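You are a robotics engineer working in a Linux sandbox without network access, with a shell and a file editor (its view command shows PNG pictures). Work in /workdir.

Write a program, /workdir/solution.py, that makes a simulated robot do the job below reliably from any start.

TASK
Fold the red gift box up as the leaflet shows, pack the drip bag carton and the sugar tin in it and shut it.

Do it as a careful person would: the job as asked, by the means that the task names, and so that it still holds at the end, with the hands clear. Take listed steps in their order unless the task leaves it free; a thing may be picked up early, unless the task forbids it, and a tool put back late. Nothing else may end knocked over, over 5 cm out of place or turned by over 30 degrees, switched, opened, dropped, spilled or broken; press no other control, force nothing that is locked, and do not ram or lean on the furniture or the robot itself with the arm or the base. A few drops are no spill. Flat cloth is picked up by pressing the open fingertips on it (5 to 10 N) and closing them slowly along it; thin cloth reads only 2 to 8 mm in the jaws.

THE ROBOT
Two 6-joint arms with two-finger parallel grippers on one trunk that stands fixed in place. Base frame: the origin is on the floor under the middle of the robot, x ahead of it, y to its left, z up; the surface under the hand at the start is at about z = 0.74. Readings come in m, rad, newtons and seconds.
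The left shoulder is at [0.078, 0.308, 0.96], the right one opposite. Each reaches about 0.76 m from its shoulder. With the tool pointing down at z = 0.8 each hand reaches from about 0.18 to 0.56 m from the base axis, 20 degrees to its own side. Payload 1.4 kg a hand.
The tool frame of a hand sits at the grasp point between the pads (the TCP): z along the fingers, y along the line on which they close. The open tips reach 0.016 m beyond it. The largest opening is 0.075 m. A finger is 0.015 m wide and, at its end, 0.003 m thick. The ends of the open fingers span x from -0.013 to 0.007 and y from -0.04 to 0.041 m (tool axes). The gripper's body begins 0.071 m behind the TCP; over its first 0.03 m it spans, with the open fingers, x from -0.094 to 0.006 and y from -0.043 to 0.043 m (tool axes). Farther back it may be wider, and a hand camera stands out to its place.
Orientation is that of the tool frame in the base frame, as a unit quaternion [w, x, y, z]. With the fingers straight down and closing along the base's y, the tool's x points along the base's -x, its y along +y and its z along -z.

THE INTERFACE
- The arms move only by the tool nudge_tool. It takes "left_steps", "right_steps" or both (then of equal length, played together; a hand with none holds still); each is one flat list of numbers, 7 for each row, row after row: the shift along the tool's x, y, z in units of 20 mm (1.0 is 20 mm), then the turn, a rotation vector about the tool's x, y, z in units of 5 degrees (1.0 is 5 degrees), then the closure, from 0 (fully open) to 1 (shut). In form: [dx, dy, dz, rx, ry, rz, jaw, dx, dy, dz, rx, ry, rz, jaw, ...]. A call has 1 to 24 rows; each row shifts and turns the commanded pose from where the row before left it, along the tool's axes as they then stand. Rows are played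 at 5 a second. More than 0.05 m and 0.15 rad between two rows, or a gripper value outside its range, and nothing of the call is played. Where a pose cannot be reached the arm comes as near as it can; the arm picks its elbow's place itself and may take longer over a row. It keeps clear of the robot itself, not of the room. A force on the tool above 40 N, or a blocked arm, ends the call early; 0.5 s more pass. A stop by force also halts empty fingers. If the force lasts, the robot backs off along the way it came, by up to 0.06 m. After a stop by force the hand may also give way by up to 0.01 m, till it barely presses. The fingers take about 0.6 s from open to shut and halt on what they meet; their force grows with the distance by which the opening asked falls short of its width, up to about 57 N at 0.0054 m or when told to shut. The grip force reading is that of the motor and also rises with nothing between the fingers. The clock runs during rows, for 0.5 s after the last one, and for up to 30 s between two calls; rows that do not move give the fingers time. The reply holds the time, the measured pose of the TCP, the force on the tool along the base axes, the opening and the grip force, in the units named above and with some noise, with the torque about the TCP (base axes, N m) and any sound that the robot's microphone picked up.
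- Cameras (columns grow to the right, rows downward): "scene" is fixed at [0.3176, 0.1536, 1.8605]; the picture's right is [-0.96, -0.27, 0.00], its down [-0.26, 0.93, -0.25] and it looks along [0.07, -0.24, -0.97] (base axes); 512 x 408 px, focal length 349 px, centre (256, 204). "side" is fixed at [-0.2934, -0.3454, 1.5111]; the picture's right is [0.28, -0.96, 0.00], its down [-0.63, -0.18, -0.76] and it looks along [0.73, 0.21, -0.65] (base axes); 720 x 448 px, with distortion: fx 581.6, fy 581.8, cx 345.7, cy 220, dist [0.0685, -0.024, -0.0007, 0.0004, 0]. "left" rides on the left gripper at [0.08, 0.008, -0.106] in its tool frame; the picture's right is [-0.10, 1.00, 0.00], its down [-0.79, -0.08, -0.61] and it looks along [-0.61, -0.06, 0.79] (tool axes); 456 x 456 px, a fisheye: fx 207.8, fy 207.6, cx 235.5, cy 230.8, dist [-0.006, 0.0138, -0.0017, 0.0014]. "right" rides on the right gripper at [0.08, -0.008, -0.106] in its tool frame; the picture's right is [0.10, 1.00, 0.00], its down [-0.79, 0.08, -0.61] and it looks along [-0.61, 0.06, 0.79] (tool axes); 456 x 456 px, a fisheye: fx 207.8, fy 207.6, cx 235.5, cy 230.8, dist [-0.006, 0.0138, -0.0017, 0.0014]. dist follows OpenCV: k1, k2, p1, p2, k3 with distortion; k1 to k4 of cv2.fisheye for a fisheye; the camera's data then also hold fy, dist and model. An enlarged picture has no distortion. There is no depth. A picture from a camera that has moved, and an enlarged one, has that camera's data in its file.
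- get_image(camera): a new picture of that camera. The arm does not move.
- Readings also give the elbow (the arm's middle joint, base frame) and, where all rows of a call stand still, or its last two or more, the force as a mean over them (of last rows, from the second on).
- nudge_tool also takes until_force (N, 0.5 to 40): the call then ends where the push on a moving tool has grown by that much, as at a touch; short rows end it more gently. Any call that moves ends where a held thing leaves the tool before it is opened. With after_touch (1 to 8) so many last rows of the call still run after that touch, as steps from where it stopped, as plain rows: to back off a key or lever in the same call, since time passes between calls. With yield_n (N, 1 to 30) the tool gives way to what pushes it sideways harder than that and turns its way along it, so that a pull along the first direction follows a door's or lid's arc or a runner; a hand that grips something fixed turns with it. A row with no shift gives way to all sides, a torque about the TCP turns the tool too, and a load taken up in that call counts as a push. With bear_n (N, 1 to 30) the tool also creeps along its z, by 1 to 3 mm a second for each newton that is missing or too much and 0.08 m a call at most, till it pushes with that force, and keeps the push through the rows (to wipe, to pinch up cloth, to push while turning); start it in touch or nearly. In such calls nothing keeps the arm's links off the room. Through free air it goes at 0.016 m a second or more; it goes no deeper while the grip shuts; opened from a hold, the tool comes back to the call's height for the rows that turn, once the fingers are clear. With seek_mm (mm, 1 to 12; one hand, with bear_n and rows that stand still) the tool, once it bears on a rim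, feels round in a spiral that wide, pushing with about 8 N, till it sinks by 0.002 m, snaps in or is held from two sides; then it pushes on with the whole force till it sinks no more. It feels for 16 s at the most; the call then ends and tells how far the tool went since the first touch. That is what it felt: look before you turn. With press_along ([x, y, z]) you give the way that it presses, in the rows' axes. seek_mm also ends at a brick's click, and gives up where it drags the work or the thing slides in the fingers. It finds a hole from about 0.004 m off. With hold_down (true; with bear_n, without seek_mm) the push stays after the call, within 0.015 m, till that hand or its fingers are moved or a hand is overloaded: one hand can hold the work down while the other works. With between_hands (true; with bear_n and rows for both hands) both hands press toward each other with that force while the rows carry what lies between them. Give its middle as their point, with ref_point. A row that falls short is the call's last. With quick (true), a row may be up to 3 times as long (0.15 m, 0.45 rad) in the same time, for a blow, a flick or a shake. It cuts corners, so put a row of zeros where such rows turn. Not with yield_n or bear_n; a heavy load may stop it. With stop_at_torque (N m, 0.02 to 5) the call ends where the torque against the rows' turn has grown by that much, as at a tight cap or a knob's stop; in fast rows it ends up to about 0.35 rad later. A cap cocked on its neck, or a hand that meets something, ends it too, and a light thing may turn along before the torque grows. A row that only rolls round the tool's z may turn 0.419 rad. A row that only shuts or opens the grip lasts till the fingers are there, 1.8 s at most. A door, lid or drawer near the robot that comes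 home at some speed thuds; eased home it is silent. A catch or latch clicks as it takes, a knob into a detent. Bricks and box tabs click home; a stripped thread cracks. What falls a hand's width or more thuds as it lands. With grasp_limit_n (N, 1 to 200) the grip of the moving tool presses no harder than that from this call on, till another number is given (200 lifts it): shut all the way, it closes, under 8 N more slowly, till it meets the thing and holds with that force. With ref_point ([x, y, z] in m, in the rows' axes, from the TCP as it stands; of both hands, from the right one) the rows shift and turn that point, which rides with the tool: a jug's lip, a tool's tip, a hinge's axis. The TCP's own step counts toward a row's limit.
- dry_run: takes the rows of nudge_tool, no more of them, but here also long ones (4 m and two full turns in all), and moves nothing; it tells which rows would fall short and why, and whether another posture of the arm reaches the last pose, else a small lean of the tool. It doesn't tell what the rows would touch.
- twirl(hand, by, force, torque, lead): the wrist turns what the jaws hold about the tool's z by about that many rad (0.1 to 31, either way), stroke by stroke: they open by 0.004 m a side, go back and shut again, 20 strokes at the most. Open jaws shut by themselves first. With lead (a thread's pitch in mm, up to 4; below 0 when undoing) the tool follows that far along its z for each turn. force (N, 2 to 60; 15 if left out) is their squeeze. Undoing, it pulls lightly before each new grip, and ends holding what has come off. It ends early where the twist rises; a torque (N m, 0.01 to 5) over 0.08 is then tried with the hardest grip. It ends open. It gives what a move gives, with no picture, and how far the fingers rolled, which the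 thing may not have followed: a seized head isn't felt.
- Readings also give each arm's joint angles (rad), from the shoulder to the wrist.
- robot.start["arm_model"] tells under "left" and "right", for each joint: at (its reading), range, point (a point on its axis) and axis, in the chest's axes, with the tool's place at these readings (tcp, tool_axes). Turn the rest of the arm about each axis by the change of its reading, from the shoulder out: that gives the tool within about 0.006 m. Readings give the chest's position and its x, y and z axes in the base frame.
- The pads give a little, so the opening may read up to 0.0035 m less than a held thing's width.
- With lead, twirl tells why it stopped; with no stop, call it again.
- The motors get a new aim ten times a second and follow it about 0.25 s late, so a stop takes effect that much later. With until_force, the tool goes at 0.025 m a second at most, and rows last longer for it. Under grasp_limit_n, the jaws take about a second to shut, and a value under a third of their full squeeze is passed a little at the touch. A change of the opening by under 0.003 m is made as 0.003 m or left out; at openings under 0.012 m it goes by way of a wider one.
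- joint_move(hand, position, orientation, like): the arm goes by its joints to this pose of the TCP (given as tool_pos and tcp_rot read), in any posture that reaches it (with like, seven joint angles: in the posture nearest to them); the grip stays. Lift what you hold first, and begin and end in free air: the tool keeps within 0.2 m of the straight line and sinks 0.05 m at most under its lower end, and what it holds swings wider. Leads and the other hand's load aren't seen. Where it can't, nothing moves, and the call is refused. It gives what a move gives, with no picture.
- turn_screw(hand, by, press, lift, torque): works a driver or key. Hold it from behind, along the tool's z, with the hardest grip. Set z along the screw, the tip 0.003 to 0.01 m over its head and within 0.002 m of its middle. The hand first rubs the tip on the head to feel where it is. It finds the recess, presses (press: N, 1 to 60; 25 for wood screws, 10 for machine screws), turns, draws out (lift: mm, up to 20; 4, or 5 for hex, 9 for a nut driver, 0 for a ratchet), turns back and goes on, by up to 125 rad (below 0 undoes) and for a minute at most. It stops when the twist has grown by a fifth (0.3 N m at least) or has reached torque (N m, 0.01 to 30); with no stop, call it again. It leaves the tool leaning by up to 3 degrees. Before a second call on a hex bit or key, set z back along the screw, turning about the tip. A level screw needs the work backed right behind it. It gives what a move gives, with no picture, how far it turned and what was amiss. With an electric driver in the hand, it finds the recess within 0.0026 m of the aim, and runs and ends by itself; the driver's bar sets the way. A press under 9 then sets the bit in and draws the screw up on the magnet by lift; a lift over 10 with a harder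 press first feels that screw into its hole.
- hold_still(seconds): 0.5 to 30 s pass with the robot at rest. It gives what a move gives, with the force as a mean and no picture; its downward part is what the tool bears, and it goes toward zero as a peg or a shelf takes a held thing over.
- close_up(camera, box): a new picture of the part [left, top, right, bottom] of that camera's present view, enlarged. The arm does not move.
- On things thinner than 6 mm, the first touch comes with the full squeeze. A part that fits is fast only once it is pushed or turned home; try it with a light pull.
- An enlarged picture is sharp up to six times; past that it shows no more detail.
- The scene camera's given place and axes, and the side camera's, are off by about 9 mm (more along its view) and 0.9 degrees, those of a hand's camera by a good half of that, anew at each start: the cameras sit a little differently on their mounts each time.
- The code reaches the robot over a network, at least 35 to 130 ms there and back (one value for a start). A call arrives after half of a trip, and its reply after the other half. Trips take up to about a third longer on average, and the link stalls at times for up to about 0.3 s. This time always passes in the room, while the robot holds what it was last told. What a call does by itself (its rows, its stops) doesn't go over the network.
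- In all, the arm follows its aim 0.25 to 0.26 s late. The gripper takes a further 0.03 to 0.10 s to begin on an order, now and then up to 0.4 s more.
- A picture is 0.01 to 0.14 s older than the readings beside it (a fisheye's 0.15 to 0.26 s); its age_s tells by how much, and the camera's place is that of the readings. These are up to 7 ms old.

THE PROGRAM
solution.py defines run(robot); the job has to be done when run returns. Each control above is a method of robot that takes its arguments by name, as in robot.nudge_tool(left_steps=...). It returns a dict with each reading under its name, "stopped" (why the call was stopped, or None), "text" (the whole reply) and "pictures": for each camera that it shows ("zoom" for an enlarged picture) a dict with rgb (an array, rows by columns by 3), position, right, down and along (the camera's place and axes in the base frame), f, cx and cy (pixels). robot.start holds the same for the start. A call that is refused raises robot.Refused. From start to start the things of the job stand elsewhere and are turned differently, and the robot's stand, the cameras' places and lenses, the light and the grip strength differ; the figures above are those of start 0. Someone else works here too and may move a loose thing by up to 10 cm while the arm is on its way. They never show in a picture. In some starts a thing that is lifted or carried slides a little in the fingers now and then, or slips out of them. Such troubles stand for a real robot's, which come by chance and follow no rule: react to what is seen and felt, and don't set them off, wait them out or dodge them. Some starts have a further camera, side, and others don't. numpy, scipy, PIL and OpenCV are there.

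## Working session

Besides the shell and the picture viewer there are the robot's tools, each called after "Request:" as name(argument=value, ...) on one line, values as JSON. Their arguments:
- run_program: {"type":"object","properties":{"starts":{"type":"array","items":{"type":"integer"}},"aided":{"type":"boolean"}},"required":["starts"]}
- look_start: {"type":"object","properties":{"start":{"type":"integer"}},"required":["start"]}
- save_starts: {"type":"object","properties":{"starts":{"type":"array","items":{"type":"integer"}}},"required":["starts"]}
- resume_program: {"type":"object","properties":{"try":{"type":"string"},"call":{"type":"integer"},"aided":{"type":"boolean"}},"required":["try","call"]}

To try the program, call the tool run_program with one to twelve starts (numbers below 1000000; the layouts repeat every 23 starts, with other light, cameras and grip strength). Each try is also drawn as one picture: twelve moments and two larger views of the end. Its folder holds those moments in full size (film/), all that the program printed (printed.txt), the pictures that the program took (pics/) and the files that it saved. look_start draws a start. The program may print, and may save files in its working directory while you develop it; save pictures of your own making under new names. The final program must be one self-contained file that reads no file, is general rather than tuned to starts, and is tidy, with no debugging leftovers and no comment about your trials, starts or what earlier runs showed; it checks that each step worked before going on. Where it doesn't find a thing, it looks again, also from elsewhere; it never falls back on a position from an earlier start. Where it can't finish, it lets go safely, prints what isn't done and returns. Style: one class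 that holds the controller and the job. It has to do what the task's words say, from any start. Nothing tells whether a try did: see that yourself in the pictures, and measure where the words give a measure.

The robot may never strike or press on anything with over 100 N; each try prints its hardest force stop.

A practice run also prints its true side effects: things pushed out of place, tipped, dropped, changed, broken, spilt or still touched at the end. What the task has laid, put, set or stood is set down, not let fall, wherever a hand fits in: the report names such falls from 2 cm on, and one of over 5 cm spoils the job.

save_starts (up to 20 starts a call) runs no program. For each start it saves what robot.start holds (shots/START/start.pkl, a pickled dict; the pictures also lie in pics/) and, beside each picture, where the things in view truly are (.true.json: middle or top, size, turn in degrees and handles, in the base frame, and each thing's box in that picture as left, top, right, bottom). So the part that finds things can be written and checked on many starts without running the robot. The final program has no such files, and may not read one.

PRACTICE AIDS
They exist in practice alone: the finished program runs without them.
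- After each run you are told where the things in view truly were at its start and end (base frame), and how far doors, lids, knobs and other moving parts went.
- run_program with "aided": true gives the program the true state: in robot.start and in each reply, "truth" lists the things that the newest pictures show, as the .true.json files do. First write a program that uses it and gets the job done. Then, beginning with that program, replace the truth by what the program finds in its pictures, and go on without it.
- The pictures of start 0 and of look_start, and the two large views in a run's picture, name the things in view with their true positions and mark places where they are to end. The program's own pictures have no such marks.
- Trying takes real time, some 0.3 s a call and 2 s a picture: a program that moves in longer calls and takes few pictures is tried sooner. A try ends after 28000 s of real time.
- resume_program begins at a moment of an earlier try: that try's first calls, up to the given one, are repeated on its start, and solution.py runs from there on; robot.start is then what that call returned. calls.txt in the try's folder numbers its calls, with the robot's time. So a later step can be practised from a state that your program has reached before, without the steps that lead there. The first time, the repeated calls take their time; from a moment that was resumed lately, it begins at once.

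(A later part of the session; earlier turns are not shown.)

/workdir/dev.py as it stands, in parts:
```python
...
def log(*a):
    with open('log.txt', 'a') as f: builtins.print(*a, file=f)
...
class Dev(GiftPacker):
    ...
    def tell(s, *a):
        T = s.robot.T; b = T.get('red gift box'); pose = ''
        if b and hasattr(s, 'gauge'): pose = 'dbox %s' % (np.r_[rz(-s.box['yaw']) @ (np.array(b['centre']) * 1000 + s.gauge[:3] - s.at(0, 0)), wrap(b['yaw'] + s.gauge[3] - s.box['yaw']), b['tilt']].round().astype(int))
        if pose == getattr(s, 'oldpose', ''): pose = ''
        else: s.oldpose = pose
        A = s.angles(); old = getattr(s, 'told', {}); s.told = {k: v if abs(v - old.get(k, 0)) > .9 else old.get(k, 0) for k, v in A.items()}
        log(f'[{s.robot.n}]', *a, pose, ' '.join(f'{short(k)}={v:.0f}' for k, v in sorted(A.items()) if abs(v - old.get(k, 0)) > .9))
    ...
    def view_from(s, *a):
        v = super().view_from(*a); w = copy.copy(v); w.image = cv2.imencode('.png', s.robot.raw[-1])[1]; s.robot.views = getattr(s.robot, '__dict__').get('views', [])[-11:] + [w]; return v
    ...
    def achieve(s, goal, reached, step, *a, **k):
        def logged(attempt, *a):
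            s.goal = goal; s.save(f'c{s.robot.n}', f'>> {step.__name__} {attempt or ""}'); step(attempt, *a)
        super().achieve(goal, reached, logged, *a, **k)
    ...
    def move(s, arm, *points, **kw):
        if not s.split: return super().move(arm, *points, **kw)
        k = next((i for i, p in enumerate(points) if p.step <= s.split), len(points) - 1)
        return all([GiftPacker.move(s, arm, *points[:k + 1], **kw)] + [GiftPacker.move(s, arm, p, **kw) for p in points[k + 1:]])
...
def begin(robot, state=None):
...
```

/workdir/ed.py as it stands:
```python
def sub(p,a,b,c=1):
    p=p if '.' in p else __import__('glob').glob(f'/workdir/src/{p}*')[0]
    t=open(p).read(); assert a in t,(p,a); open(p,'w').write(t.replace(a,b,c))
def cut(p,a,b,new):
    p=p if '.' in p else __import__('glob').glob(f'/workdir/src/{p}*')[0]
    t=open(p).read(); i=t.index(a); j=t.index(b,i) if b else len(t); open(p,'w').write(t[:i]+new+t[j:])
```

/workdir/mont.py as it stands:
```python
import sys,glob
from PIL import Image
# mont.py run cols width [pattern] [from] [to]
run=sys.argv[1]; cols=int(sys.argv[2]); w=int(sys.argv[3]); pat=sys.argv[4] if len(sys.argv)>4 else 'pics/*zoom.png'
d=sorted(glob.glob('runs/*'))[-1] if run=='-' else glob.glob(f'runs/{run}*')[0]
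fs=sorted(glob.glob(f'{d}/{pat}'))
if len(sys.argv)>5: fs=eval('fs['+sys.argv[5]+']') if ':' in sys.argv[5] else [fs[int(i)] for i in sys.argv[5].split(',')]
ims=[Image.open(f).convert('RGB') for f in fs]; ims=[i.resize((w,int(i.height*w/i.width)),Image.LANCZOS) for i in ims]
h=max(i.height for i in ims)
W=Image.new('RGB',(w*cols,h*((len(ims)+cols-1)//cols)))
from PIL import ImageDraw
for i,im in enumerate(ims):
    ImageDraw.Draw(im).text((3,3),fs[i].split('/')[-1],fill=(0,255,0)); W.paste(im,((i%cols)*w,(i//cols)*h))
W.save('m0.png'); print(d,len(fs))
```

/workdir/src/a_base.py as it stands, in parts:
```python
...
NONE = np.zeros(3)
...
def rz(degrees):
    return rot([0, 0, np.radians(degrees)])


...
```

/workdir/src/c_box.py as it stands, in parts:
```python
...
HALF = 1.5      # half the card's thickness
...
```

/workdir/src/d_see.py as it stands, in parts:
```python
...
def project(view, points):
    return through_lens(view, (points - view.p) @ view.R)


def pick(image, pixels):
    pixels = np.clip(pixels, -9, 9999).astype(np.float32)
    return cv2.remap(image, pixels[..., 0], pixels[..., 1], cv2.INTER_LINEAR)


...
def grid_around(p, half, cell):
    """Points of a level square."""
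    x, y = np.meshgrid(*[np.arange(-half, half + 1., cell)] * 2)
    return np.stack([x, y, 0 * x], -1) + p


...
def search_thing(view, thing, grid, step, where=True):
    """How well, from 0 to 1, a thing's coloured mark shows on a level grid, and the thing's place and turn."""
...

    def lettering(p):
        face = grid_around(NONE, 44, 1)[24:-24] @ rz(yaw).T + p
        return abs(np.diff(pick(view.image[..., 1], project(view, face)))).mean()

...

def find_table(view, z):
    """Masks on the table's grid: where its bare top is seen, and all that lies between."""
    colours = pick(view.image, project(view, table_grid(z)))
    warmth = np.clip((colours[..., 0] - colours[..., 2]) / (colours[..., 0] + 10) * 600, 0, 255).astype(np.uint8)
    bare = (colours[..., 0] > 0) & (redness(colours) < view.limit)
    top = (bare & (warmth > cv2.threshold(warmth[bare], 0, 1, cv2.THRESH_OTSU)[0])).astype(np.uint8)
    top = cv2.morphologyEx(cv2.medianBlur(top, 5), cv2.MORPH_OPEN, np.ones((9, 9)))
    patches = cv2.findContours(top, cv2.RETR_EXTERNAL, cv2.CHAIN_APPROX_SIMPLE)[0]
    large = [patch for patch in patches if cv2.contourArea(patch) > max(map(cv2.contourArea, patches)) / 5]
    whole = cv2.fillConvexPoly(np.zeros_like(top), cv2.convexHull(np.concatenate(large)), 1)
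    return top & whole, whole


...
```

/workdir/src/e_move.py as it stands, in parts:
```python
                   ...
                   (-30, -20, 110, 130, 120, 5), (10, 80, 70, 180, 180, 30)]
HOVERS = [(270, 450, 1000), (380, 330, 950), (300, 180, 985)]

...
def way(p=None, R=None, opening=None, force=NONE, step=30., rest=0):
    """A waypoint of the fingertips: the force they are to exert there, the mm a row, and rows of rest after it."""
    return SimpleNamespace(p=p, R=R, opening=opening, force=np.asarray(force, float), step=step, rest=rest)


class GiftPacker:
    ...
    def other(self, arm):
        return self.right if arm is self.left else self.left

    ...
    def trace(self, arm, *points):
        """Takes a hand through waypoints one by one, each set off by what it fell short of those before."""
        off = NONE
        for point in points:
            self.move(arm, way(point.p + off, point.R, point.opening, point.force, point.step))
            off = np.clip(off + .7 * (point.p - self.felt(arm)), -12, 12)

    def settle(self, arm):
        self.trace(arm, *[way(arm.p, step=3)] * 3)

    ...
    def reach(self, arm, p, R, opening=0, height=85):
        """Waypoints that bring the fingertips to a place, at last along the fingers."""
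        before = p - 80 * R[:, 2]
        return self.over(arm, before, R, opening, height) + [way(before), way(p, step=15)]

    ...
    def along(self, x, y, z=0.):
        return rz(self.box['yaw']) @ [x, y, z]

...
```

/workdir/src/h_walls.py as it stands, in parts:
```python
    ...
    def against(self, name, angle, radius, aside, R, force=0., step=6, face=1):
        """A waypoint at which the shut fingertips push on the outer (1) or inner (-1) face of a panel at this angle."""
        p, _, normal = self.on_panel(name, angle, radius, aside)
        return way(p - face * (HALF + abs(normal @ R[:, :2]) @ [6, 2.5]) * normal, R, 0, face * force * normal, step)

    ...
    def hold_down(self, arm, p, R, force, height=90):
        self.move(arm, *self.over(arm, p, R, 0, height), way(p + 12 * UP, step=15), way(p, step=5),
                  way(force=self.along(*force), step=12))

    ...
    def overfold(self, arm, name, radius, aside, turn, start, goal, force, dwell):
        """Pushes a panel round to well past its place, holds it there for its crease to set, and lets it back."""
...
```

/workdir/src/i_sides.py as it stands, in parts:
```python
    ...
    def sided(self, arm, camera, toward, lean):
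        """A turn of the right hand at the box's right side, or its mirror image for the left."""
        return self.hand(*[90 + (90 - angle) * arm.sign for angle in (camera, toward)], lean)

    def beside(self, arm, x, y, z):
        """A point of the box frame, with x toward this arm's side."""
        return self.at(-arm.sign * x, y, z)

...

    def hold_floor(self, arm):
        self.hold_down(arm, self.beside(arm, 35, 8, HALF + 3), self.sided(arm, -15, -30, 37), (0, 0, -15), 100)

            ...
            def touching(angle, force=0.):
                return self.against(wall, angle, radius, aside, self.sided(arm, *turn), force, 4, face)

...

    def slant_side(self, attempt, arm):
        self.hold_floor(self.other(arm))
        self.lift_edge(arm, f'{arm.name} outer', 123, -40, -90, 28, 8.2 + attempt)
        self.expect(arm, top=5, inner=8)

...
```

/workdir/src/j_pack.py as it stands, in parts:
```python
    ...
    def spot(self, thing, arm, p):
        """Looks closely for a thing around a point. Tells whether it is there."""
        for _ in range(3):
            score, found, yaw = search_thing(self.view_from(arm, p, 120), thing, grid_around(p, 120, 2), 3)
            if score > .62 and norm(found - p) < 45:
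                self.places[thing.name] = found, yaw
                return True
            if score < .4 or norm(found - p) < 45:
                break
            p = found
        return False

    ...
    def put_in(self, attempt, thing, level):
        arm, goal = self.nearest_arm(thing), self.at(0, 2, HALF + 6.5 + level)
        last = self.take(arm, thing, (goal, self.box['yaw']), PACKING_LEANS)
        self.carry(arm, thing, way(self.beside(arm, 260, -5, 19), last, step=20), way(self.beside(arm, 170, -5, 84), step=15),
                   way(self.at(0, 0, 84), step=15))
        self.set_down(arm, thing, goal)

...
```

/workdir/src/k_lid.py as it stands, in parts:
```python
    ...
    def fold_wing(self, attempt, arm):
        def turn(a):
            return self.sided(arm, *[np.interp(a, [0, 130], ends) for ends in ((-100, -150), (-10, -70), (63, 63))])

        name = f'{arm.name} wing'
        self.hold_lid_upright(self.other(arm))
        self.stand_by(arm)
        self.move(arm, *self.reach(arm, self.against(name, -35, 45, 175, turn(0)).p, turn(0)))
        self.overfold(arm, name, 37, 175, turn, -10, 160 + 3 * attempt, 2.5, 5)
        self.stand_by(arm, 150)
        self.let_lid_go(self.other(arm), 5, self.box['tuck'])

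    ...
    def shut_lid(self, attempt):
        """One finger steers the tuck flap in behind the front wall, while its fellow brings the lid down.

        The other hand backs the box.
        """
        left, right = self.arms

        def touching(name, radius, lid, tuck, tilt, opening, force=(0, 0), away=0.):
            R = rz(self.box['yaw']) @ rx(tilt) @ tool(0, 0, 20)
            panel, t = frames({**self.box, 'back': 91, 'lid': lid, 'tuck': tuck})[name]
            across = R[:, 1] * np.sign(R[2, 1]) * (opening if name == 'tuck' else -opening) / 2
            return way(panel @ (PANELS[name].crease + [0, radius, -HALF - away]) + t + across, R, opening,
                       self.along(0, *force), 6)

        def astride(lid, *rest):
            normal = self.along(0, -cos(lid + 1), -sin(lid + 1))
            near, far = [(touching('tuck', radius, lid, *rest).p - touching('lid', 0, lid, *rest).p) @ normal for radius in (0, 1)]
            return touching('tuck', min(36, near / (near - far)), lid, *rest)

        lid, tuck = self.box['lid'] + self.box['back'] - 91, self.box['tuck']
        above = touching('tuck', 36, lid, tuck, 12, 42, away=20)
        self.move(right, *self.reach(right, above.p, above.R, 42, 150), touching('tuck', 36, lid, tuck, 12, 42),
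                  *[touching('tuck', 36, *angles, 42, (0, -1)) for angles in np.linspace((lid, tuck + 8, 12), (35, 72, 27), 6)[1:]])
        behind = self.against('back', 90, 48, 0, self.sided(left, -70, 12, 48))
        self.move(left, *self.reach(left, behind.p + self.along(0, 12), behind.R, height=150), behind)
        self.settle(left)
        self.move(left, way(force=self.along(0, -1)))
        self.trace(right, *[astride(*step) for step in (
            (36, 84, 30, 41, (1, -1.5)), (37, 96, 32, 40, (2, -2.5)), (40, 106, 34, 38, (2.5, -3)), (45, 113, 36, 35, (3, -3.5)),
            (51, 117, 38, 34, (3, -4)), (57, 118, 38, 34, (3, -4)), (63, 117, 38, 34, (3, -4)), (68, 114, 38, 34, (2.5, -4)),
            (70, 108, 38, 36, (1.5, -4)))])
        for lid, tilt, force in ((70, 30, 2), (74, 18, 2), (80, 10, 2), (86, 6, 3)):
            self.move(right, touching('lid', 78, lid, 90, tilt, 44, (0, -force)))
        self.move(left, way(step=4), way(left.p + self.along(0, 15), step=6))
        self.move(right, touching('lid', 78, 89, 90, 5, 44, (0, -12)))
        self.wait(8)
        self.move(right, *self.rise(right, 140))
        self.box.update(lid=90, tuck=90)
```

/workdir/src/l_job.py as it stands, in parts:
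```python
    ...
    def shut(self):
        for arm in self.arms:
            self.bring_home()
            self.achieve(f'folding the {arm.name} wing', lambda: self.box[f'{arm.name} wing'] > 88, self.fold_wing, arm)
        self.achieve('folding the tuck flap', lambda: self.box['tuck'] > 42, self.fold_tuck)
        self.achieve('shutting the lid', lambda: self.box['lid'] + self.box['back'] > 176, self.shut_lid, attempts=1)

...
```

View /workdir/m0.png

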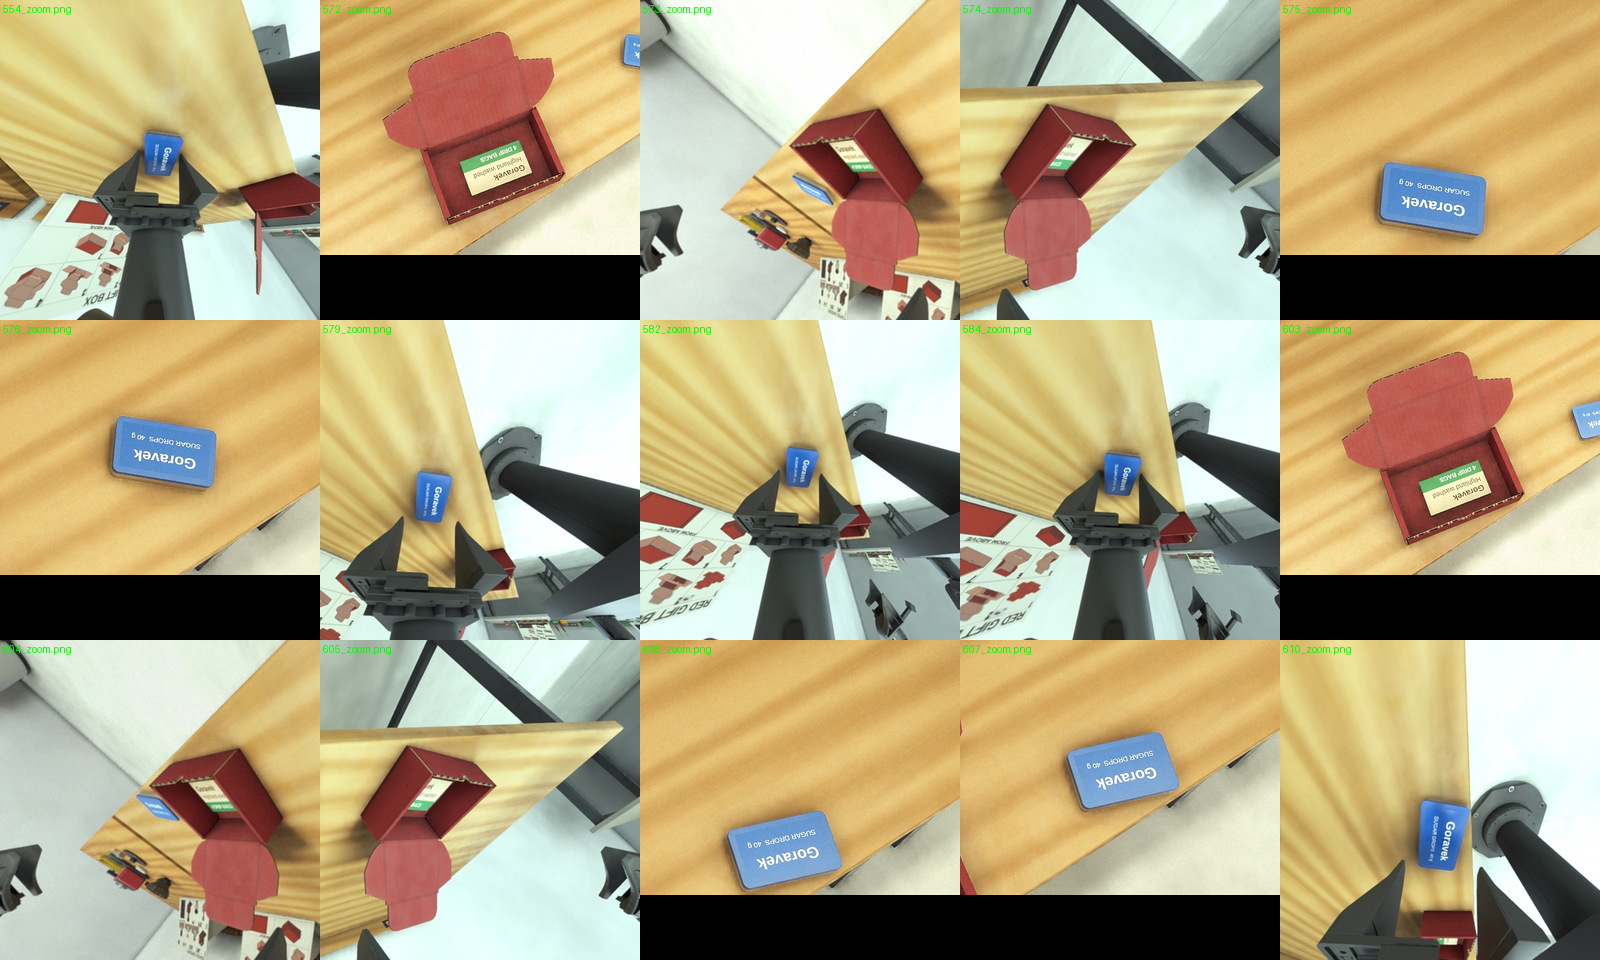

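```bash
cd /workdir && cat ed.py && python - <<'E'
from ed import *
cut('d_', "    def lettering(p):", "def find_table", '''    def lettering(side):
        face = (grid_around(NONE, 44, 1)[30:-30] + [0, 26 * side, 0]) @ rz(yaw).T + grid[j, i]
        shade = pick(view.image[..., 1], project(view, face))
        strokes = cv2.morphologyEx(shade, cv2.MORPH_BLACKHAT, np.ones((13, 13)))
        return np.percentile(strokes, 75) * np.percentile(abs(np.diff(shade)), 75)

    return score, grid[j, i] + rz(yaw) @ [0, max(-1, 1, key=lettering) * thing.mark_offset, 0], yaw


''')
sub('j_', "            score, found, yaw = search_thing(self.view_from(arm, p, 120), thing, grid_around(p, 120, 2), 3)\n",
 "            view = self.view_from(arm, p, 85 if arm else 120)\n            score, found, yaw = search_thing(view, thing, grid_around(p, 120, 2), 3)\n")
sub('j_', "way(self.beside(arm, 260, -5, 19), last, step=20), way(self.beside(arm, 170, -5, 84), step=15),\n                   way(", "way(self.beside(arm, 260, 15, 19), last, step=20),\n                   way(self.beside(arm, 170, -5, 84), step=15), way(")
sub('i_', '''    def hold_floor(self, arm):
        self.hold_down(arm, self.beside(arm, 35, 8, HALF + 3), self.sided(arm, -15, -30, 37), (0, 0, -15), 100)''',
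'''    def hold_floor(self, arm, press=15, brace=0):
        p, R = self.beside(arm, 35, 8, HALF + 3), self.sided(arm, -15, -30, 37)
        self.hold_down(arm, p, R, (brace * arm.sign, 0, -press), 100)''')
sub('i_', '''    def slant_side(self, attempt, arm):
        self.hold_floor(self.other(arm))''', '''    def slant_side(self, attempt, arm):
        self.hold_floor(self.other(arm), 21, 3)''')
sub('k_', "self.overfold(arm, name, 37, 175, turn, -10, 160 + 3 * attempt, 2.5, 5)", "self.overfold(arm, name, 34 - attempt, 175, turn, -10, 160 + 3 * attempt, 2.7, 5)")
E
grep -n "def lettering" -A 14 src/d_see.py; for r in 071_start{46,48,50,52,55,60,67}; do grep -A1 "slant_side" runs/$r/log.txt | grep dwell | sed 's/.*dwell *//' | tr '\n' '|'; echo; done
```

```text
def sub(p,a,b,c=1):
    p=p if '.' in p else __import__('glob').glob(f'/workdir/src/{p}*')[0]
    t=open(p).read(); assert a in t,(p,a); open(p,'w').write(t.replace(a,b,c))
def cut(p,a,b,new):
    p=p if '.' in p else __import__('glob').glob(f'/workdir/src/{p}*')[0]
    t=open(p).read(); i=t.index(a); j=t.index(b,i) if b else len(t); open(p,'w').write(t[:i]+new+t[j:])
288:    def lettering(side):
289-        face = (grid_around(NONE, 44, 1)[30:-30] + [0, 26 * side, 0]) @ rz(yaw).T + grid[j, i]
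290-        shade = pick(view.image[..., 1], project(view, face))
291-        strokes = cv2.morphologyEx(shade, cv2.MORPH_BLACKHAT, np.ones((13, 13)))
292-        return np.percentile(strokes, 75) * np.percentile(abs(np.diff(shade)), 75)
293-
294-    return score, grid[j, i] + rz(yaw) @ [0, max(-1, 1, key=lettering) * thing.mark_offset, 0], yaw
295-
296-
297-def find_table(view, z):
298-    """Masks on the table's grid: where its bare top is seen, and all that lies between."""
299-    colours = pick(view.image, project(view, table_grid(z)))
300-    warmth = np.clip((colours[..., 0] - colours[..., 2]) / (colours[..., 0] + 10) * 600, 0, 255).astype(np.uint8)
301-    bare = (colours[..., 0] > 0) & (redness(colours) < view.limit)
302-    top = (bare & (warmth > cv2.threshold(warmth[bare], 0, 1, cv2.THRESH_OTSU)[0])).astype(np.uint8)
dbox [0 1 0 0 0] RI=22 RT=23|dbox [1 0 0 0 0] LI=24 LT=15|
dbox [0 1 0 0 0] RI=21 RT=18|LI=4|dbox [0 0 0 1 0] LI=25 LT=16|
RI=20 RT=15|LI=22 LT=16|
RI=24 RT=14|dbox [-4  0  0  0  0] RI=16 RT=4|LI=30 LT=16|
RI=19 RT=16|LI=28 LT=16|
RI=23 RT=15|dbox [1 1 0 0 0] LI=20 LT=16|
dbox [0 1 0 0 0] RI=22 RT=14|RI=31 RO=11 RT=15|LI=21 LT=15|
```

```bash
cd /workdir && python - <<'E'
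from ed import *
cut('k_', "        lid, tuck = self.box['lid'] + self.box['back'] - 91", "        for lid, tilt, force in", '''        start, tuck = self.box['lid'] + self.box['back'] - 91, self.box['tuck']
        first = np.array([start, tuck, np.interp(start, [0, 35, 50], [12, 27, 30])])
        above = touching('tuck', 36, *first, 42, away=20)
        lowering = np.linspace(first + [0, 8, 0], np.maximum(first, [35, 72, 27]), 6)[1:]
        self.move(right, *self.reach(right, above.p, above.R, 42, 150), touching('tuck', 36, *first, 42),
                  *[touching('tuck', 36, *angles, 42, (0, -1)) for angles in lowering])
        behind = self.against('back', 90, 48, 0, self.sided(left, -70, 12, 48))
        self.move(left, *self.reach(left, behind.p + self.along(0, 12), behind.R, height=150), behind)
        self.settle(left)
        self.move(left, way(force=self.along(0, -1)))
        self.trace(right, *[astride(max(lid, start), *rest) for lid, *rest in TUCKING])
''')
sub('e_', "HOVERS = [", '''# How the tuck flap is led in: angles of the lid and the flap, the hand's tilt and opening, and its push along Y and Z.
TUCKING = [(36, 84, 30, 41, (1, -1.5)), (37, 96, 32, 40, (2, -2.5)), (40, 106, 34, 38, (2.5, -3)),
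           (45, 113, 36, 35, (3, -3.5)), (51, 117, 38, 34, (3, -4)), (57, 118, 38, 34, (3, -4)),
           (63, 117, 38, 34, (3, -4)), (68, 114, 38, 34, (2.5, -4)), (70, 108, 38, 36, (1.5, -4))]
HOVERS = [''')
sub('l_', "self.shut_lid, attempts=1)", "self.shut_lid, attempts=3)")
E
cat main.tmp; cat > main2.tmp <<'E'
def main(robot):
    s = begin(robot, '077_start57/c613')
    def bad(s, attempt):
        if attempt == 0:
            old = list(TUCKING); TUCKING[:] = [(l, min(t, 80), a, o, (1, -2)) for l, t, a, o, f in old]
            try: GiftPacker.shut_lid(s, attempt)
            finally: TUCKING[:] = old
        else:
            log({k: round(v) for k, v in s.box.items() if ' ' not in k or 'wing' in k}); s.verbose = True
            GiftPacker.shut_lid(s, attempt); s.verbose = False
    Dev.shut_lid = bad
    s.achieve('shutting the lid', lambda: s.box['lid'] + s.box['back'] > 176, s.shut_lid, attempts=2)
    s.tell('END')
E
./mk - < main2.tmp
```

```text
def main(robot):
    s=begin(robot); s.work(); s.tell('END t=%.0f real %.0f'%(s.reading['t'],time.time()-T0))
```

Request:
resume_program(try="077_start57", call=613, aided=true)

```text
start 57: the program ran to its end; ended at 1739 s after 64 calls; force stops 0; side effects: none; picture: runs/078_start57/film.png
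truly, at the start (base frame, m): red gift box middle [0.494, 0.01, 0.74], turned 45.0 degrees; drip bag carton middle [0.363, 0.36, 0.748], turned 77.0 degrees; red gift box inside top [0.491, 0.013, 0.742], turned 45.0 degrees; sugar tin middle [0.417, -0.281, 0.748], turned -50.0 degrees; red gift box left inner wall middle [0.36, -0.122, 0.74], turned to 0.0 degrees (shut 90.0, open 0.0); red gift box tuck flap middle [0.323, 0.183, 0.74], turned to -0.0 degrees (shut 90.0, open 0.0); red gift box left back ear middle [0.356, -0.011, 0.74], turned to 0.0 degrees (shut 90.0, open 0.0); red gift box left wall top middle [0.383, -0.099, 0.74], turned to 0.0 degrees (shut 90.0, open 0.0); red gift box lid middle [0.378, 0.128, 0.74], turned to -0.0 degrees (shut 90.0, open 0.0); red gift box left lid wing middle [0.304, 0.055, 0.74], turned to 0.0 degrees (shut 90.0, open 0.0); red gift box left outer wall middle [0.407, -0.076, 0.74], turned to -0.0 degrees (shut 90.0, open 0.0); red gift box back wall middle [0.435, 0.07, 0.74], turned to -0.0 degrees (shut 90.0, open 0.0); red gift box right lid wing middle [0.451, 0.201, 0.74], turned to 0.0 degrees (shut 90.0, open 0.0); red gift box left front ear middle [0.471, -0.128, 0.74], turned to -0.0 degrees (shut 90.0, open 0.0); red gift box right back ear middle [0.517, 0.149, 0.74], turned to 0.0 degrees (shut 90.0, open 0.0); red gift box front wall middle [0.553, -0.049, 0.74], turned to 0.0 degrees (shut 90.0, open 0.0)
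truly, at the end (base frame, m): red gift box middle [0.418, -0.003, 0.74], turned -81.0 degrees; drip bag carton middle [0.416, -0.003, 0.751], turned -81.0 degrees; red gift box inside top [0.422, -0.002, 0.742], turned -81.0 degrees; sugar tin middle [0.419, -0.004, 0.769], turned 99.0 degrees; red gift box left wall top middle [0.404, 0.086, 0.799], turned to 93.6 degrees (shut 90.0, open 0.0); red gift box left lid wing middle [0.403, 0.076, 0.812], turned to 93.3 degrees (shut 90.0, open 0.0); red gift box right wall top middle [0.432, -0.092, 0.799], turned to 93.5 degrees (shut 90.0, open 0.0); red gift box right lid wing middle [0.428, -0.082, 0.812], turned to 96.3 degrees (shut 90.0, open 0.0); red gift box right front ear middle [0.403, -0.096, 0.768], turned to 89.5 degrees (shut 90.0, open 0.0); red gift box left outer wall middle [0.404, 0.09, 0.77], turned to 89.6 degrees (shut 90.0, open 0.0); red gift box right outer wall middle [0.433, -0.095, 0.77], turned to 89.6 degrees (shut 90.0, open 0.0); red gift box left front ear middle [0.375, 0.082, 0.768], turned to 89.5 degrees (shut 90.0, open 0.0); red gift box left back ear middle [0.434, 0.091, 0.768], turned to 89.5 degrees (shut 90.0, open 0.0); red gift box left inner wall middle [0.405, 0.083, 0.77], turned to 85.7 degrees (shut 90.0, open 0.0); red gift box right inner wall middle [0.431, -0.088, 0.77], turned to 85.8 degrees (shut 90.0, open 0.0); red gift box right back ear middle [0.461, -0.087, 0.768], turned to 89.5 degrees (shut 90.0, open 0.0)
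truly, parts that move: red gift box left inner wall turns from 90 (shut) to 0 (open) degrees: 0 at the start, 0 to 109.2 on the way, 85.7 at the end; red gift box tuck flap turns from 90 (shut) to 0 (open) degrees: -0 at the start, -4.4 to 98 on the way, 45.1 at the end; red gift box left back ear turns from 90 (shut) to 0 (open) degrees: 0 at the start, -73.1 to 154.8 on the way, 89.5 at the end; red gift box left wall top turns from 90 (shut) to 0 (open) degrees: 0 at the start, 0 to 98.5 on the way, 93.6 at the end; red gift box lid turns from 90 (shut) to 0 (open) degrees: -0 at the start, -64.1 to 86.8 on the way, 53.7 at the end; red gift box left lid wing turns from 90 (shut) to 0 (open) degrees: 0 at the start, 0 to 159.6 on the way, 93.3 at the end; red gift box left outer wall turns from 90 (shut) to 0 (open) degrees: -0 at the start, -0.1 to 90.4 on the way, 89.6 at the end; red gift box back wall turns from 90 (shut) to 0 (open) degrees: -0 at the start, -0.1 to 159.4 on the way, 91.2 at the end
```

```bash
cd /workdir && ./S 078 57; cat runs/078_start57/printed.txt; python mont.py 078_start57 3 420 'pics/*zoom.png' '-6:'
```

```text
[613] dbox [1 1 0 0 0] back=90 lid=-0 tuck=56
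>> bad|~ back=91 front=91 lid=87 tuck=41|[645] dbox [-1 1 0 0 0] lid=54 tuck=47
>> bad 1|{'floor': 0, 'front': 91, 'back': 93, 'lid': 52, 'tuck': 49, 'left wing': 93, 'right wing': 94, 'z': 744, 'x': 402, 'y': -2, 'yaw': -84}|[648] r [ 0 -44 109] e[ 3 -8 -7] F[0 0 0] o41 dbox [0 3 0 1 0] lid=60 tuck=59|[649] l [ 0 62 48] e[ 0 1 -3] F[-1 -1 0] o0 dbox [0 2 0 1 0]|[650] l [ 0 62 48] e[ 0 1 -3] F[-1 -1 0] o0|[651] l [ 0 61 50] e[ 0 2 -3] F[-1 -1 1] o0|[652] l [ 0 60 51] e[ 0 2 -4] F[-1 -1 1] o0|[653] l [ 0 60 51] e[ 0 1 -2] F[-1 -2 1] o0 dbox [-1 1 0 1 0]|[654] r [ 0 -40 103] e[ 5 -9 -10] F[1 1 1] o41 lid=62 tuck=70|[655] r [ -3 -28 106] e[ 8 -11 -14] F[0 2 0] o41 dbox [0 1 0 2 0] lid=61 tuck=86|[656] r [ -7 -20 109] e[ 12 -14 -17] F[ 0 3 -1] o38 dbox [1 4 0 2 0] back=90 tuck=93|[657] r [-10 -14 109] e[ 14 -17 -20] F[-1 4 -2] o35 dbox [0 6 0 2 0] lid=64 tuck=96|[658] r [-11 -12 108] e[ 14 -20 -23] F[-1 5 -2] o36 dbox [0 7 0 2 0] lid=67 tuck=94|[659] r [-11 -13 103] e[ 15 -20 -23] F[-1 5 -2] o33 dbox [0 8 0 3 0] lid=70 tuck=93|[660] r [-11 -16 95] e[ 15 -19 -22] F[-1 5 -2] o33 dbox [0 9 0 3 0] lid=74 tuck=88|[661] r [-11 -18 89] e[ 14 -18 -21] F[-1 4 -3] o33 lid=78 tuck=84|[662] r [-11 -21 87] e[ 14 -17 -22] F[ 0 2 -1] o36 lid=80 tuck=76|[663] r [ 0 -39 75] e[ 5 -7 -6] F[ 0 1 -1] o45 dbox [0 5 0 4 0] lid=77 tuck=63|[664] r [ 0 -43 74] e[ 4 -4 -4] F[ 0 0 -1] o45 dbox [-1 5 0 4 0] back=91 tuck=56|[665] r [ 0 -46 69] e[ 3 -3 -3] F[ 0 0 -2] o45 lid=83|[666] r [ 0 -47 62] e[ 5 -1 2] F[-1 1 -4] o45 lid=86 tuck=52|[667] l [ 0 75 51] e[-2 2 -1] F[ 0 -1 0] o0|[668] r [ 0 -47 59] e[ 5 -1 3] F[ -2 1 -14] o45 lid=86 tuck=41|~|[670] r [ 28 -54 140] e[0 0 1] F[ 0 0 -1] o45 dbox [0 4 0 4 0] lid=54 tuck=45|Traceback (most recent call last):| File "solution.py", line 1782, in run| File "solution.py",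 line 1805, in main| File "solution.py", line 1742, in achieve| File "solution.py", line 1589, in achieve|<run_path>.Trouble: shutting the lid failed 2 times||
runs/078_start57 6
```

View /workdir/m0.png

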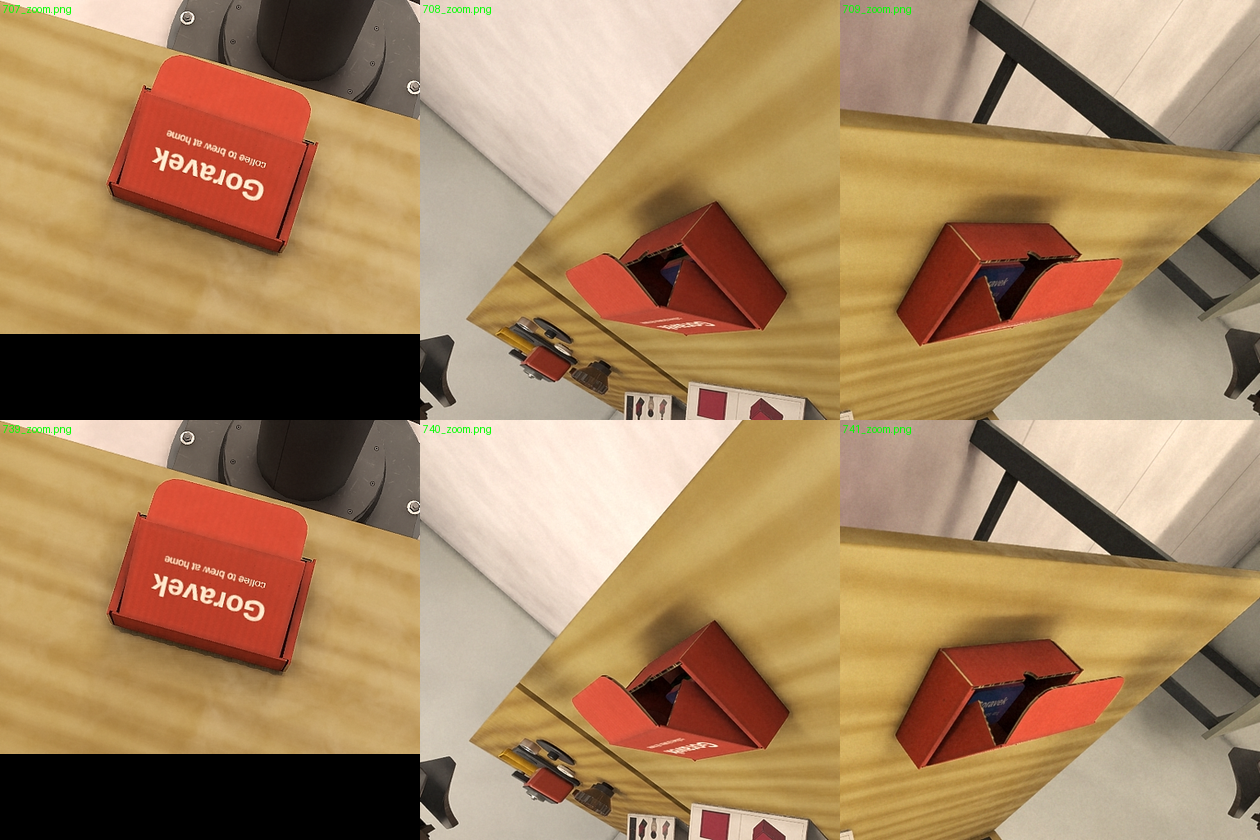

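```bash
cd /workdir && python - <<'E'
from ed import *
sub('k_', '''        lowering = np.linspace(first + [0, 8, 0], np.maximum(first, [35, 72, 27]), 6)[1:]
''', '''        lowering = np.linspace(first + [0, 8, 0], np.maximum(first - [3, 0, 0], [35, 72, 27]), 6)[1:]
''')
sub('k_', "*[touching('tuck', 36, *angles, 42, (0, -1)) for angles in lowering])", "*[touching('tuck', 36, *angles, 42, (0, -1)) for angles in lowering])")
sub('k_', "astride(max(lid, start), *rest)", "astride(max(lid, start - 6), *rest)")
sub('k_', "self.along(0, *force), 6)", "self.along(0, force[0], force[1] * (lid > start + 6 or start < 30)), 6)")
E
./mk - < main2.tmp
```

```text
(no output)
```

Request:
resume_program(try="077_start57", call=613, aided=true)

```text
start 57: the program ran to its end; ended at 1740 s after 64 calls; force stops 0; side effects: none; picture: runs/079_start57/film.png
truly, at the start (base frame, m): red gift box middle [0.494, 0.01, 0.74], turned 45.0 degrees; drip bag carton middle [0.363, 0.36, 0.748], turned 77.0 degrees; red gift box inside top [0.491, 0.013, 0.742], turned 45.0 degrees; sugar tin middle [0.417, -0.281, 0.748], turned -50.0 degrees; red gift box left inner wall middle [0.36, -0.122, 0.74], turned to 0.0 degrees (shut 90.0, open 0.0); red gift box tuck flap middle [0.323, 0.183, 0.74], turned to -0.0 degrees (shut 90.0, open 0.0); red gift box left back ear middle [0.356, -0.011, 0.74], turned to 0.0 degrees (shut 90.0, open 0.0); red gift box left wall top middle [0.383, -0.099, 0.74], turned to 0.0 degrees (shut 90.0, open 0.0); red gift box lid middle [0.378, 0.128, 0.74], turned to -0.0 degrees (shut 90.0, open 0.0); red gift box left lid wing middle [0.304, 0.055, 0.74], turned to 0.0 degrees (shut 90.0, open 0.0); red gift box left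 outer wall middle [0.407, -0.076, 0.74], turned to -0.0 degrees (shut 90.0, open 0.0); red gift box back wall middle [0.435, 0.07, 0.74], turned to -0.0 degrees (shut 90.0, open 0.0); red gift box right lid wing middle [0.451, 0.201, 0.74], turned to 0.0 degrees (shut 90.0, open 0.0); red gift box left front ear middle [0.471, -0.128, 0.74], turned to -0.0 degrees (shut 90.0, open 0.0); red gift box right back ear middle [0.517, 0.149, 0.74], turned to 0.0 degrees (shut 90.0, open 0.0); red gift box front wall middle [0.553, -0.049, 0.74], turned to 0.0 degrees (shut 90.0, open 0.0)
truly, at the end (base frame, m): red gift box middle [0.418, -0.003, 0.74], turned -81.0 degrees; drip bag carton middle [0.416, -0.003, 0.751], turned -82.0 degrees; sugar tin middle [0.419, -0.004, 0.769], turned 98.0 degrees; red gift box left wall top middle [0.405, 0.086, 0.799], turned to 93.6 degrees (shut 90.0, open 0.0); red gift box left lid wing middle [0.403, 0.077, 0.812], turned to 93.3 degrees (shut 90.0, open 0.0); red gift box right wall top middle [0.432, -0.092, 0.799], turned to 93.5 degrees (shut 90.0, open 0.0); red gift box right lid wing middle [0.427, -0.082, 0.812], turned to 96.3 degrees (shut 90.0, open 0.0); red gift box left outer wall middle [0.404, 0.09, 0.77], turned to 89.6 degrees (shut 90.0, open 0.0); red gift box right outer wall middle [0.432, -0.095, 0.77], turned to 89.6 degrees (shut 90.0, open 0.0); red gift box left inner wall middle [0.405, 0.083, 0.77], turned to 85.7 degrees (shut 90.0, open 0.0); red gift box right inner wall middle [0.431, -0.088, 0.77], turned to 85.8 degrees (shut 90.0, open 0.0); red gift box tuck flap middle [0.36, -0.012, 0.854], turned to 47.1 degrees (shut 90.0, open 0.0); red gift box lid middle [0.428, -0.001, 0.829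], turned to 53.6 degrees (shut 90.0, open 0.0); red gift box front wall middle [0.365, -0.011, 0.769], turned to 90.9 degrees (shut 90.0, open 0.0)
truly, parts that move: red gift box left inner wall turns from 90 (shut) to 0 (open) degrees: 0 at the start, 0 to 85.7 on the way, 85.7 at the end; red gift box tuck flap turns from 90 (shut) to 0 (open) degrees: -0 at the start, -0 to 102.1 on the way, 47.1 at the end; red gift box left back ear turns from 90 (shut) to 0 (open) degrees: 0 at the start, 0 to 89.5 on the way, 89.5 at the end; red gift box left wall top turns from 90 (shut) to 0 (open) degrees: 0 at the start, 0 to 93.7 on the way, 93.6 at the end; red gift box lid turns from 90 (shut) to 0 (open) degrees: -0 at the start, -0.3 to 86.7 on the way, 53.6 at the end; red gift box left lid wing turns from 90 (shut) to 0 (open) degrees: 0 at the start, 0 to 93.4 on the way, 93.3 at the end; red gift box left outer wall turns from 90 (shut) to 0 (open) degrees: -0 at the start, -0 to 89.6 on the way, 89.6 at the end; red gift box back wall turns from 90 (shut) to 0 (open) degrees: -0 at the start, -0 to 91.3 on the way, 91.2 at the end
```

```bash
cd /workdir && ./S 079 57 'bad 1'
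```

```text
>> bad 1|{'floor': 0, 'front': 91, 'back': 92, 'lid': 53, 'tuck': 49, 'left wing': 93, 'right wing': 94, 'z': 744, 'x': 402, 'y': -2, 'yaw': -84}|[648] r [ 0 -42 115] e[ 0 -2 1] F[ 0 1 -1] o43 dbox [-1 3 0 1 0] lid=56 tuck=59|[649] l [ 0 62 48] e[ 1 2 -2] F[-1 -1 1] o0|[650] l [ 0 62 48] e[ 1 2 -3] F[-1 -1 1] o0|[651] l [-1 61 50] e[ 2 2 -3] F[-1 -1 1] o0 dbox [-1 2 0 1 0]|[652] l [-1 60 51] e[ 3 2 -3] F[-1 -1 1] o0|[653] l [-1 60 51] e[ 1 1 -3] F[-1 -2 1] o0 dbox [-1 0 0 1 0]|[654] r [ 0 -36 114] e[ 0 -3 1] F[ 0 2 -1] o40 tuck=67|[655] r [ 0 -29 109] e[ 2 -5 0] F[ 0 4 -1] o40 dbox [0 1 0 2 0] back=90 lid=57 tuck=83|[656] r [ -1 -23 106] e[ 3 -5 -2] F[ 0 4 -1] o37 dbox [-1 5 0 2 0] lid=58 tuck=93|[657] r [ -2 -19 107] e[ 2 -5 0] F[-1 5 -2] o34 dbox [-1 9 0 2 0] tuck=95|[658] r [ -2 -20 101] e[ 2 -5 0] F[-1 5 -2] o35 dbox [-2 10 0 2 0] lid=60 tuck=100|[659] r [ -2 -22 92] e[ 1 -1 5] F[-1 6 -4] o34 dbox [-3 12 0 2 0] lid=62|[660] r [ -1 -26 80] e[-2 1 11] F[ -3 9 -11] o35 back=89|[661] r [ 1 -32 68] e[-4 7 23] F[ -4 10 -13] o36 tuck=101|[662] r [ 3 -39 63] e[-8 13 28] F[ -3 8 -13] o36 back=90 lid=61 tuck=102|[663] r [ 0 -39 75] e[ 3 -6 -1] F[-1 3 -4] o45 dbox [-2 6 0 3 0] back=91 front=90 lid=73 tuck=67|[664] r [ 0 -43 74] e[ 2 -4 -3] F[ 0 1 -2] o44 dbox [-2 5 0 4 0] lid=78 tuck=59|[665] r [ 0 -46 69] e[ 3 -3 -2] F[ 0 0 -2] o44 dbox [-2 4 0 4 0] lid=83|[666] r [ 0 -47 62] e[ 2 -3 2] F[-1 1 -5] o44 lid=85 tuck=53|[667] l [-1 75 51] e[-3 2 -1] F[0 0 0] o0|[668] r [ 0 -47 59] e[ 2 -3 4] F[ -1 1 -14] o44 lid=86 tuck=43|~ front=91 tuck=42|[670] r [ 28 -54 140] e[ 1 -1 2] F[ 0 0 -1] o44 dbox [-1 4 0 4 0] lid=54 tuck=47|Traceback (most recent call last):| File "solution.py", line 1782, in run| File "solution.py", line 1805, in main| File "solution.py", line 1742, in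 achieve| File "solution.py", line 1589, in achieve|<run_path>.Trouble: shutting the lid failed 2 times||
```

```bash
cd /workdir && python - <<'E'
from ed import *
sub('k_', "self.move(left, way(force=self.along(0, -1)))", "self.move(left, way(force=self.along(0, -5 if limp else -1), step=6))")
sub('k_', "force[1] * (lid > start + 6 or start < 30))", "0 if limp and lid < start + 6 else force[1])")
sub('k_', "        first = np.array([start, tuck,", "        limp = start > 30\n        first = np.array([start, tuck,")
sub('k_', "        The other hand backs the box.\n", "        The other hand backs the box. A lid that has been down before is limp, and bears no push till the flap is in.\n")
E
./mk - < main2.tmp
```

```text
(no output)
```

Request:
resume_program(try="077_start57", call=613, aided=true)

```text
start 57: the program ran to its end; ended at 1740 s after 64 calls; force stops 0; side effects: none; picture: runs/080_start57/film.png
truly, at the start (base frame, m): red gift box middle [0.494, 0.01, 0.74], turned 45.0 degrees; drip bag carton middle [0.363, 0.36, 0.748], turned 77.0 degrees; red gift box inside top [0.491, 0.013, 0.742], turned 45.0 degrees; sugar tin middle [0.417, -0.281, 0.748], turned -50.0 degrees; red gift box left inner wall middle [0.36, -0.122, 0.74], turned to 0.0 degrees (shut 90.0, open 0.0); red gift box tuck flap middle [0.323, 0.183, 0.74], turned to -0.0 degrees (shut 90.0, open 0.0); red gift box left back ear middle [0.356, -0.011, 0.74], turned to 0.0 degrees (shut 90.0, open 0.0); red gift box left wall top middle [0.383, -0.099, 0.74], turned to 0.0 degrees (shut 90.0, open 0.0); red gift box lid middle [0.378, 0.128, 0.74], turned to -0.0 degrees (shut 90.0, open 0.0); red gift box left lid wing middle [0.304, 0.055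, 0.74], turned to 0.0 degrees (shut 90.0, open 0.0); red gift box left outer wall middle [0.407, -0.076, 0.74], turned to -0.0 degrees (shut 90.0, open 0.0); red gift box back wall middle [0.435, 0.07, 0.74], turned to -0.0 degrees (shut 90.0, open 0.0); red gift box right lid wing middle [0.451, 0.201, 0.74], turned to 0.0 degrees (shut 90.0, open 0.0); red gift box left front ear middle [0.471, -0.128, 0.74], turned to -0.0 degrees (shut 90.0, open 0.0); red gift box right back ear middle [0.517, 0.149, 0.74], turned to 0.0 degrees (shut 90.0, open 0.0); red gift box front wall middle [0.553, -0.049, 0.74], turned to 0.0 degrees (shut 90.0, open 0.0)
truly, at the end (base frame, m): red gift box middle [0.399, -0.006, 0.74], turned -83.0 degrees; drip bag carton middle [0.399, -0.006, 0.751], turned -83.0 degrees; red gift box inside top [0.403, -0.006, 0.742], turned -83.0 degrees; sugar tin middle [0.404, -0.007, 0.769], turned 97.0 degrees; red gift box right wall top middle [0.411, -0.096, 0.799], turned to 93.5 degrees (shut 90.0, open 0.0); red gift box left wall top middle [0.388, 0.083, 0.799], turned to 93.6 degrees (shut 90.0, open 0.0); red gift box right lid wing middle [0.406, -0.086, 0.802], turned to 96.2 degrees (shut 90.0, open 0.0); red gift box left lid wing middle [0.386, 0.074, 0.802], turned to 93.3 degrees (shut 90.0, open 0.0); red gift box right outer wall middle [0.411, -0.099, 0.77], turned to 89.5 degrees (shut 90.0, open 0.0); red gift box left outer wall middle [0.388, 0.087, 0.77], turned to 89.5 degrees (shut 90.0, open 0.0); red gift box right inner wall middle [0.41, -0.092, 0.77], turned to 85.8 degrees (shut 90.0, open 0.0); red gift box left inner wall middle [0.389, 0.08, 0.77], turned to 85.7 degrees (shut 90.0, open 0.0); red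 gift box tuck flap middle [0.354, -0.012, 0.818], turned to 104.4 degrees (shut 90.0, open 0.0); red gift box lid middle [0.406, -0.005, 0.821], turned to 64.8 degrees (shut 90.0, open 0.0); red gift box front wall middle [0.346, -0.013, 0.769], turned to 90.5 degrees (shut 90.0, open 0.0)
truly, parts that move: red gift box left inner wall turns from 90 (shut) to 0 (open) degrees: 0 at the start, 0 to 85.7 on the way, 85.7 at the end; red gift box tuck flap turns from 90 (shut) to 0 (open) degrees: -0 at the start, -0 to 142.1 on the way, 104.4 at the end; red gift box left back ear turns from 90 (shut) to 0 (open) degrees: 0 at the start, 0 to 89.5 on the way, 89.5 at the end; red gift box left wall top turns from 90 (shut) to 0 (open) degrees: 0 at the start, 0 to 93.7 on the way, 93.6 at the end; red gift box lid turns from 90 (shut) to 0 (open) degrees: -0 at the start, -0.3 to 86.7 on the way, 64.8 at the end; red gift box left lid wing turns from 90 (shut) to 0 (open) degrees: 0 at the start, 0 to 93.4 on the way, 93.3 at the end; red gift box left outer wall turns from 90 (shut) to 0 (open) degrees: -0 at the start, -0 to 89.6 on the way, 89.5 at the end; red gift box back wall turns from 90 (shut) to 0 (open) degrees: -0 at the start, -0 to 91.3 on the way, 90 at the end
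```

```bash
cd /workdir && ./S 080 57 'bad 1'
```

```text
>> bad 1|{'floor': 0, 'front': 91, 'back': 92, 'lid': 53, 'tuck': 49, 'left wing': 93, 'right wing': 94, 'z': 744, 'x': 402, 'y': -2, 'yaw': -84}|[648] r [ 0 -42 115] e[ 0 -1 0] F[0 0 0] o42 dbox [-1 3 0 0 0] lid=56 tuck=58|[649] l [ 0 62 48] e[ 0 3 -3] F[-1 -1 1] o0|[650] l [ 0 62 48] e[ 0 3 -3] F[-1 -1 1] o0|[651] l [ 0 60 50] e[-1 4 -3] F[-1 -1 1] o0 dbox [-1 2 0 1 0]|[652] l [ 0 59 51] e[-1 4 -4] F[-1 -1 1] o0|[653] l [ 0 59 51] e[-1 -8 -1] F[-1 -4 0] o0 dbox [ -2 -10 0 1 0] tuck=69|[654] r [ 0 -36 114] e[ 0 -8 -3] F[ 0 3 -1] o42 tuck=77|[655] r [ 0 -25 111] e[ 1 -13 -5] F[-1 6 -2] o40 tuck=99|[656] r [ -1 -16 110] e[ 1 -16 -7] F[ 0 7 -2] o40 back=90 lid=60 tuck=119|[657] r [ -1 -12 112] e[ 1 -14 -5] F[-1 8 -3] o35 dbox [ -2 -10 3 1 4] tuck=129|[658] r [ -1 -12 106] e[ 0 -6 -2] F[-1 5 -2] o35 dbox [ -2 -10 2 2 2] lid=51 tuck=139|[659] r [ 0 -19 94] e[-1 4 6] F[ 0 3 -1] o35 dbox [ -2 -11 0 2 0] lid=47 tuck=142|[660] r [ 1 -29 80] e[ 3 0 -3] F[ 0 2 -3] o33 dbox [ 2 -15 0 3 0] lid=62 tuck=139|[661] r [ -2 -32 78] e[ 4 0 -2] F[ 0 1 -2] o34 dbox [ 2 -16 0 3 0] back=91 lid=64|[662] r [ -3 -34 76] e[ 7 -1 -6] F[ 0 0 -2] o34 dbox [ 1 -18 0 4 0] lid=68 tuck=137|[663] r [ 0 -39 75] e[ 4 -4 -3] F[ 0 1 -2] o42 dbox [ 1 -22 0 4 0] lid=67 tuck=126|[664] r [ 0 -43 74] e[ 4 -2 1] F[-1 1 -3] o43 dbox [ 2 -23 0 4 0] lid=68 tuck=122|[665] r [ 0 -46 69] e[5 1 9] F[-2 1 -7] o43 tuck=121|[666] r [ 0 -47 62] e[ 5 4 17] F[ -3 2 -11] o44 tuck=120|[667] l [ 0 74 51] e[-1 0 -2] F[0 0 0] o0 dbox [ 1 -23 1 3 1] back=90 lid=69|[668] r [ 0 -47 59] e[ 3 16 14] F[ -3 0 -16] o45 dbox [ 1 -21 12 3 13] back=89 lid=86 tuck=117|~ dbox [ 1 -21 12 3 12]|[670] r [ 28 -54 140] e[2 0 2] F[ 0 0 -1] o45 dbox [ 1 -15 0 2 0] back=90 lid=65 tuck=104| LOOK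 lid=91/65 tuck=85/104|[677] END dbox [0 2 0 0 0]|
```

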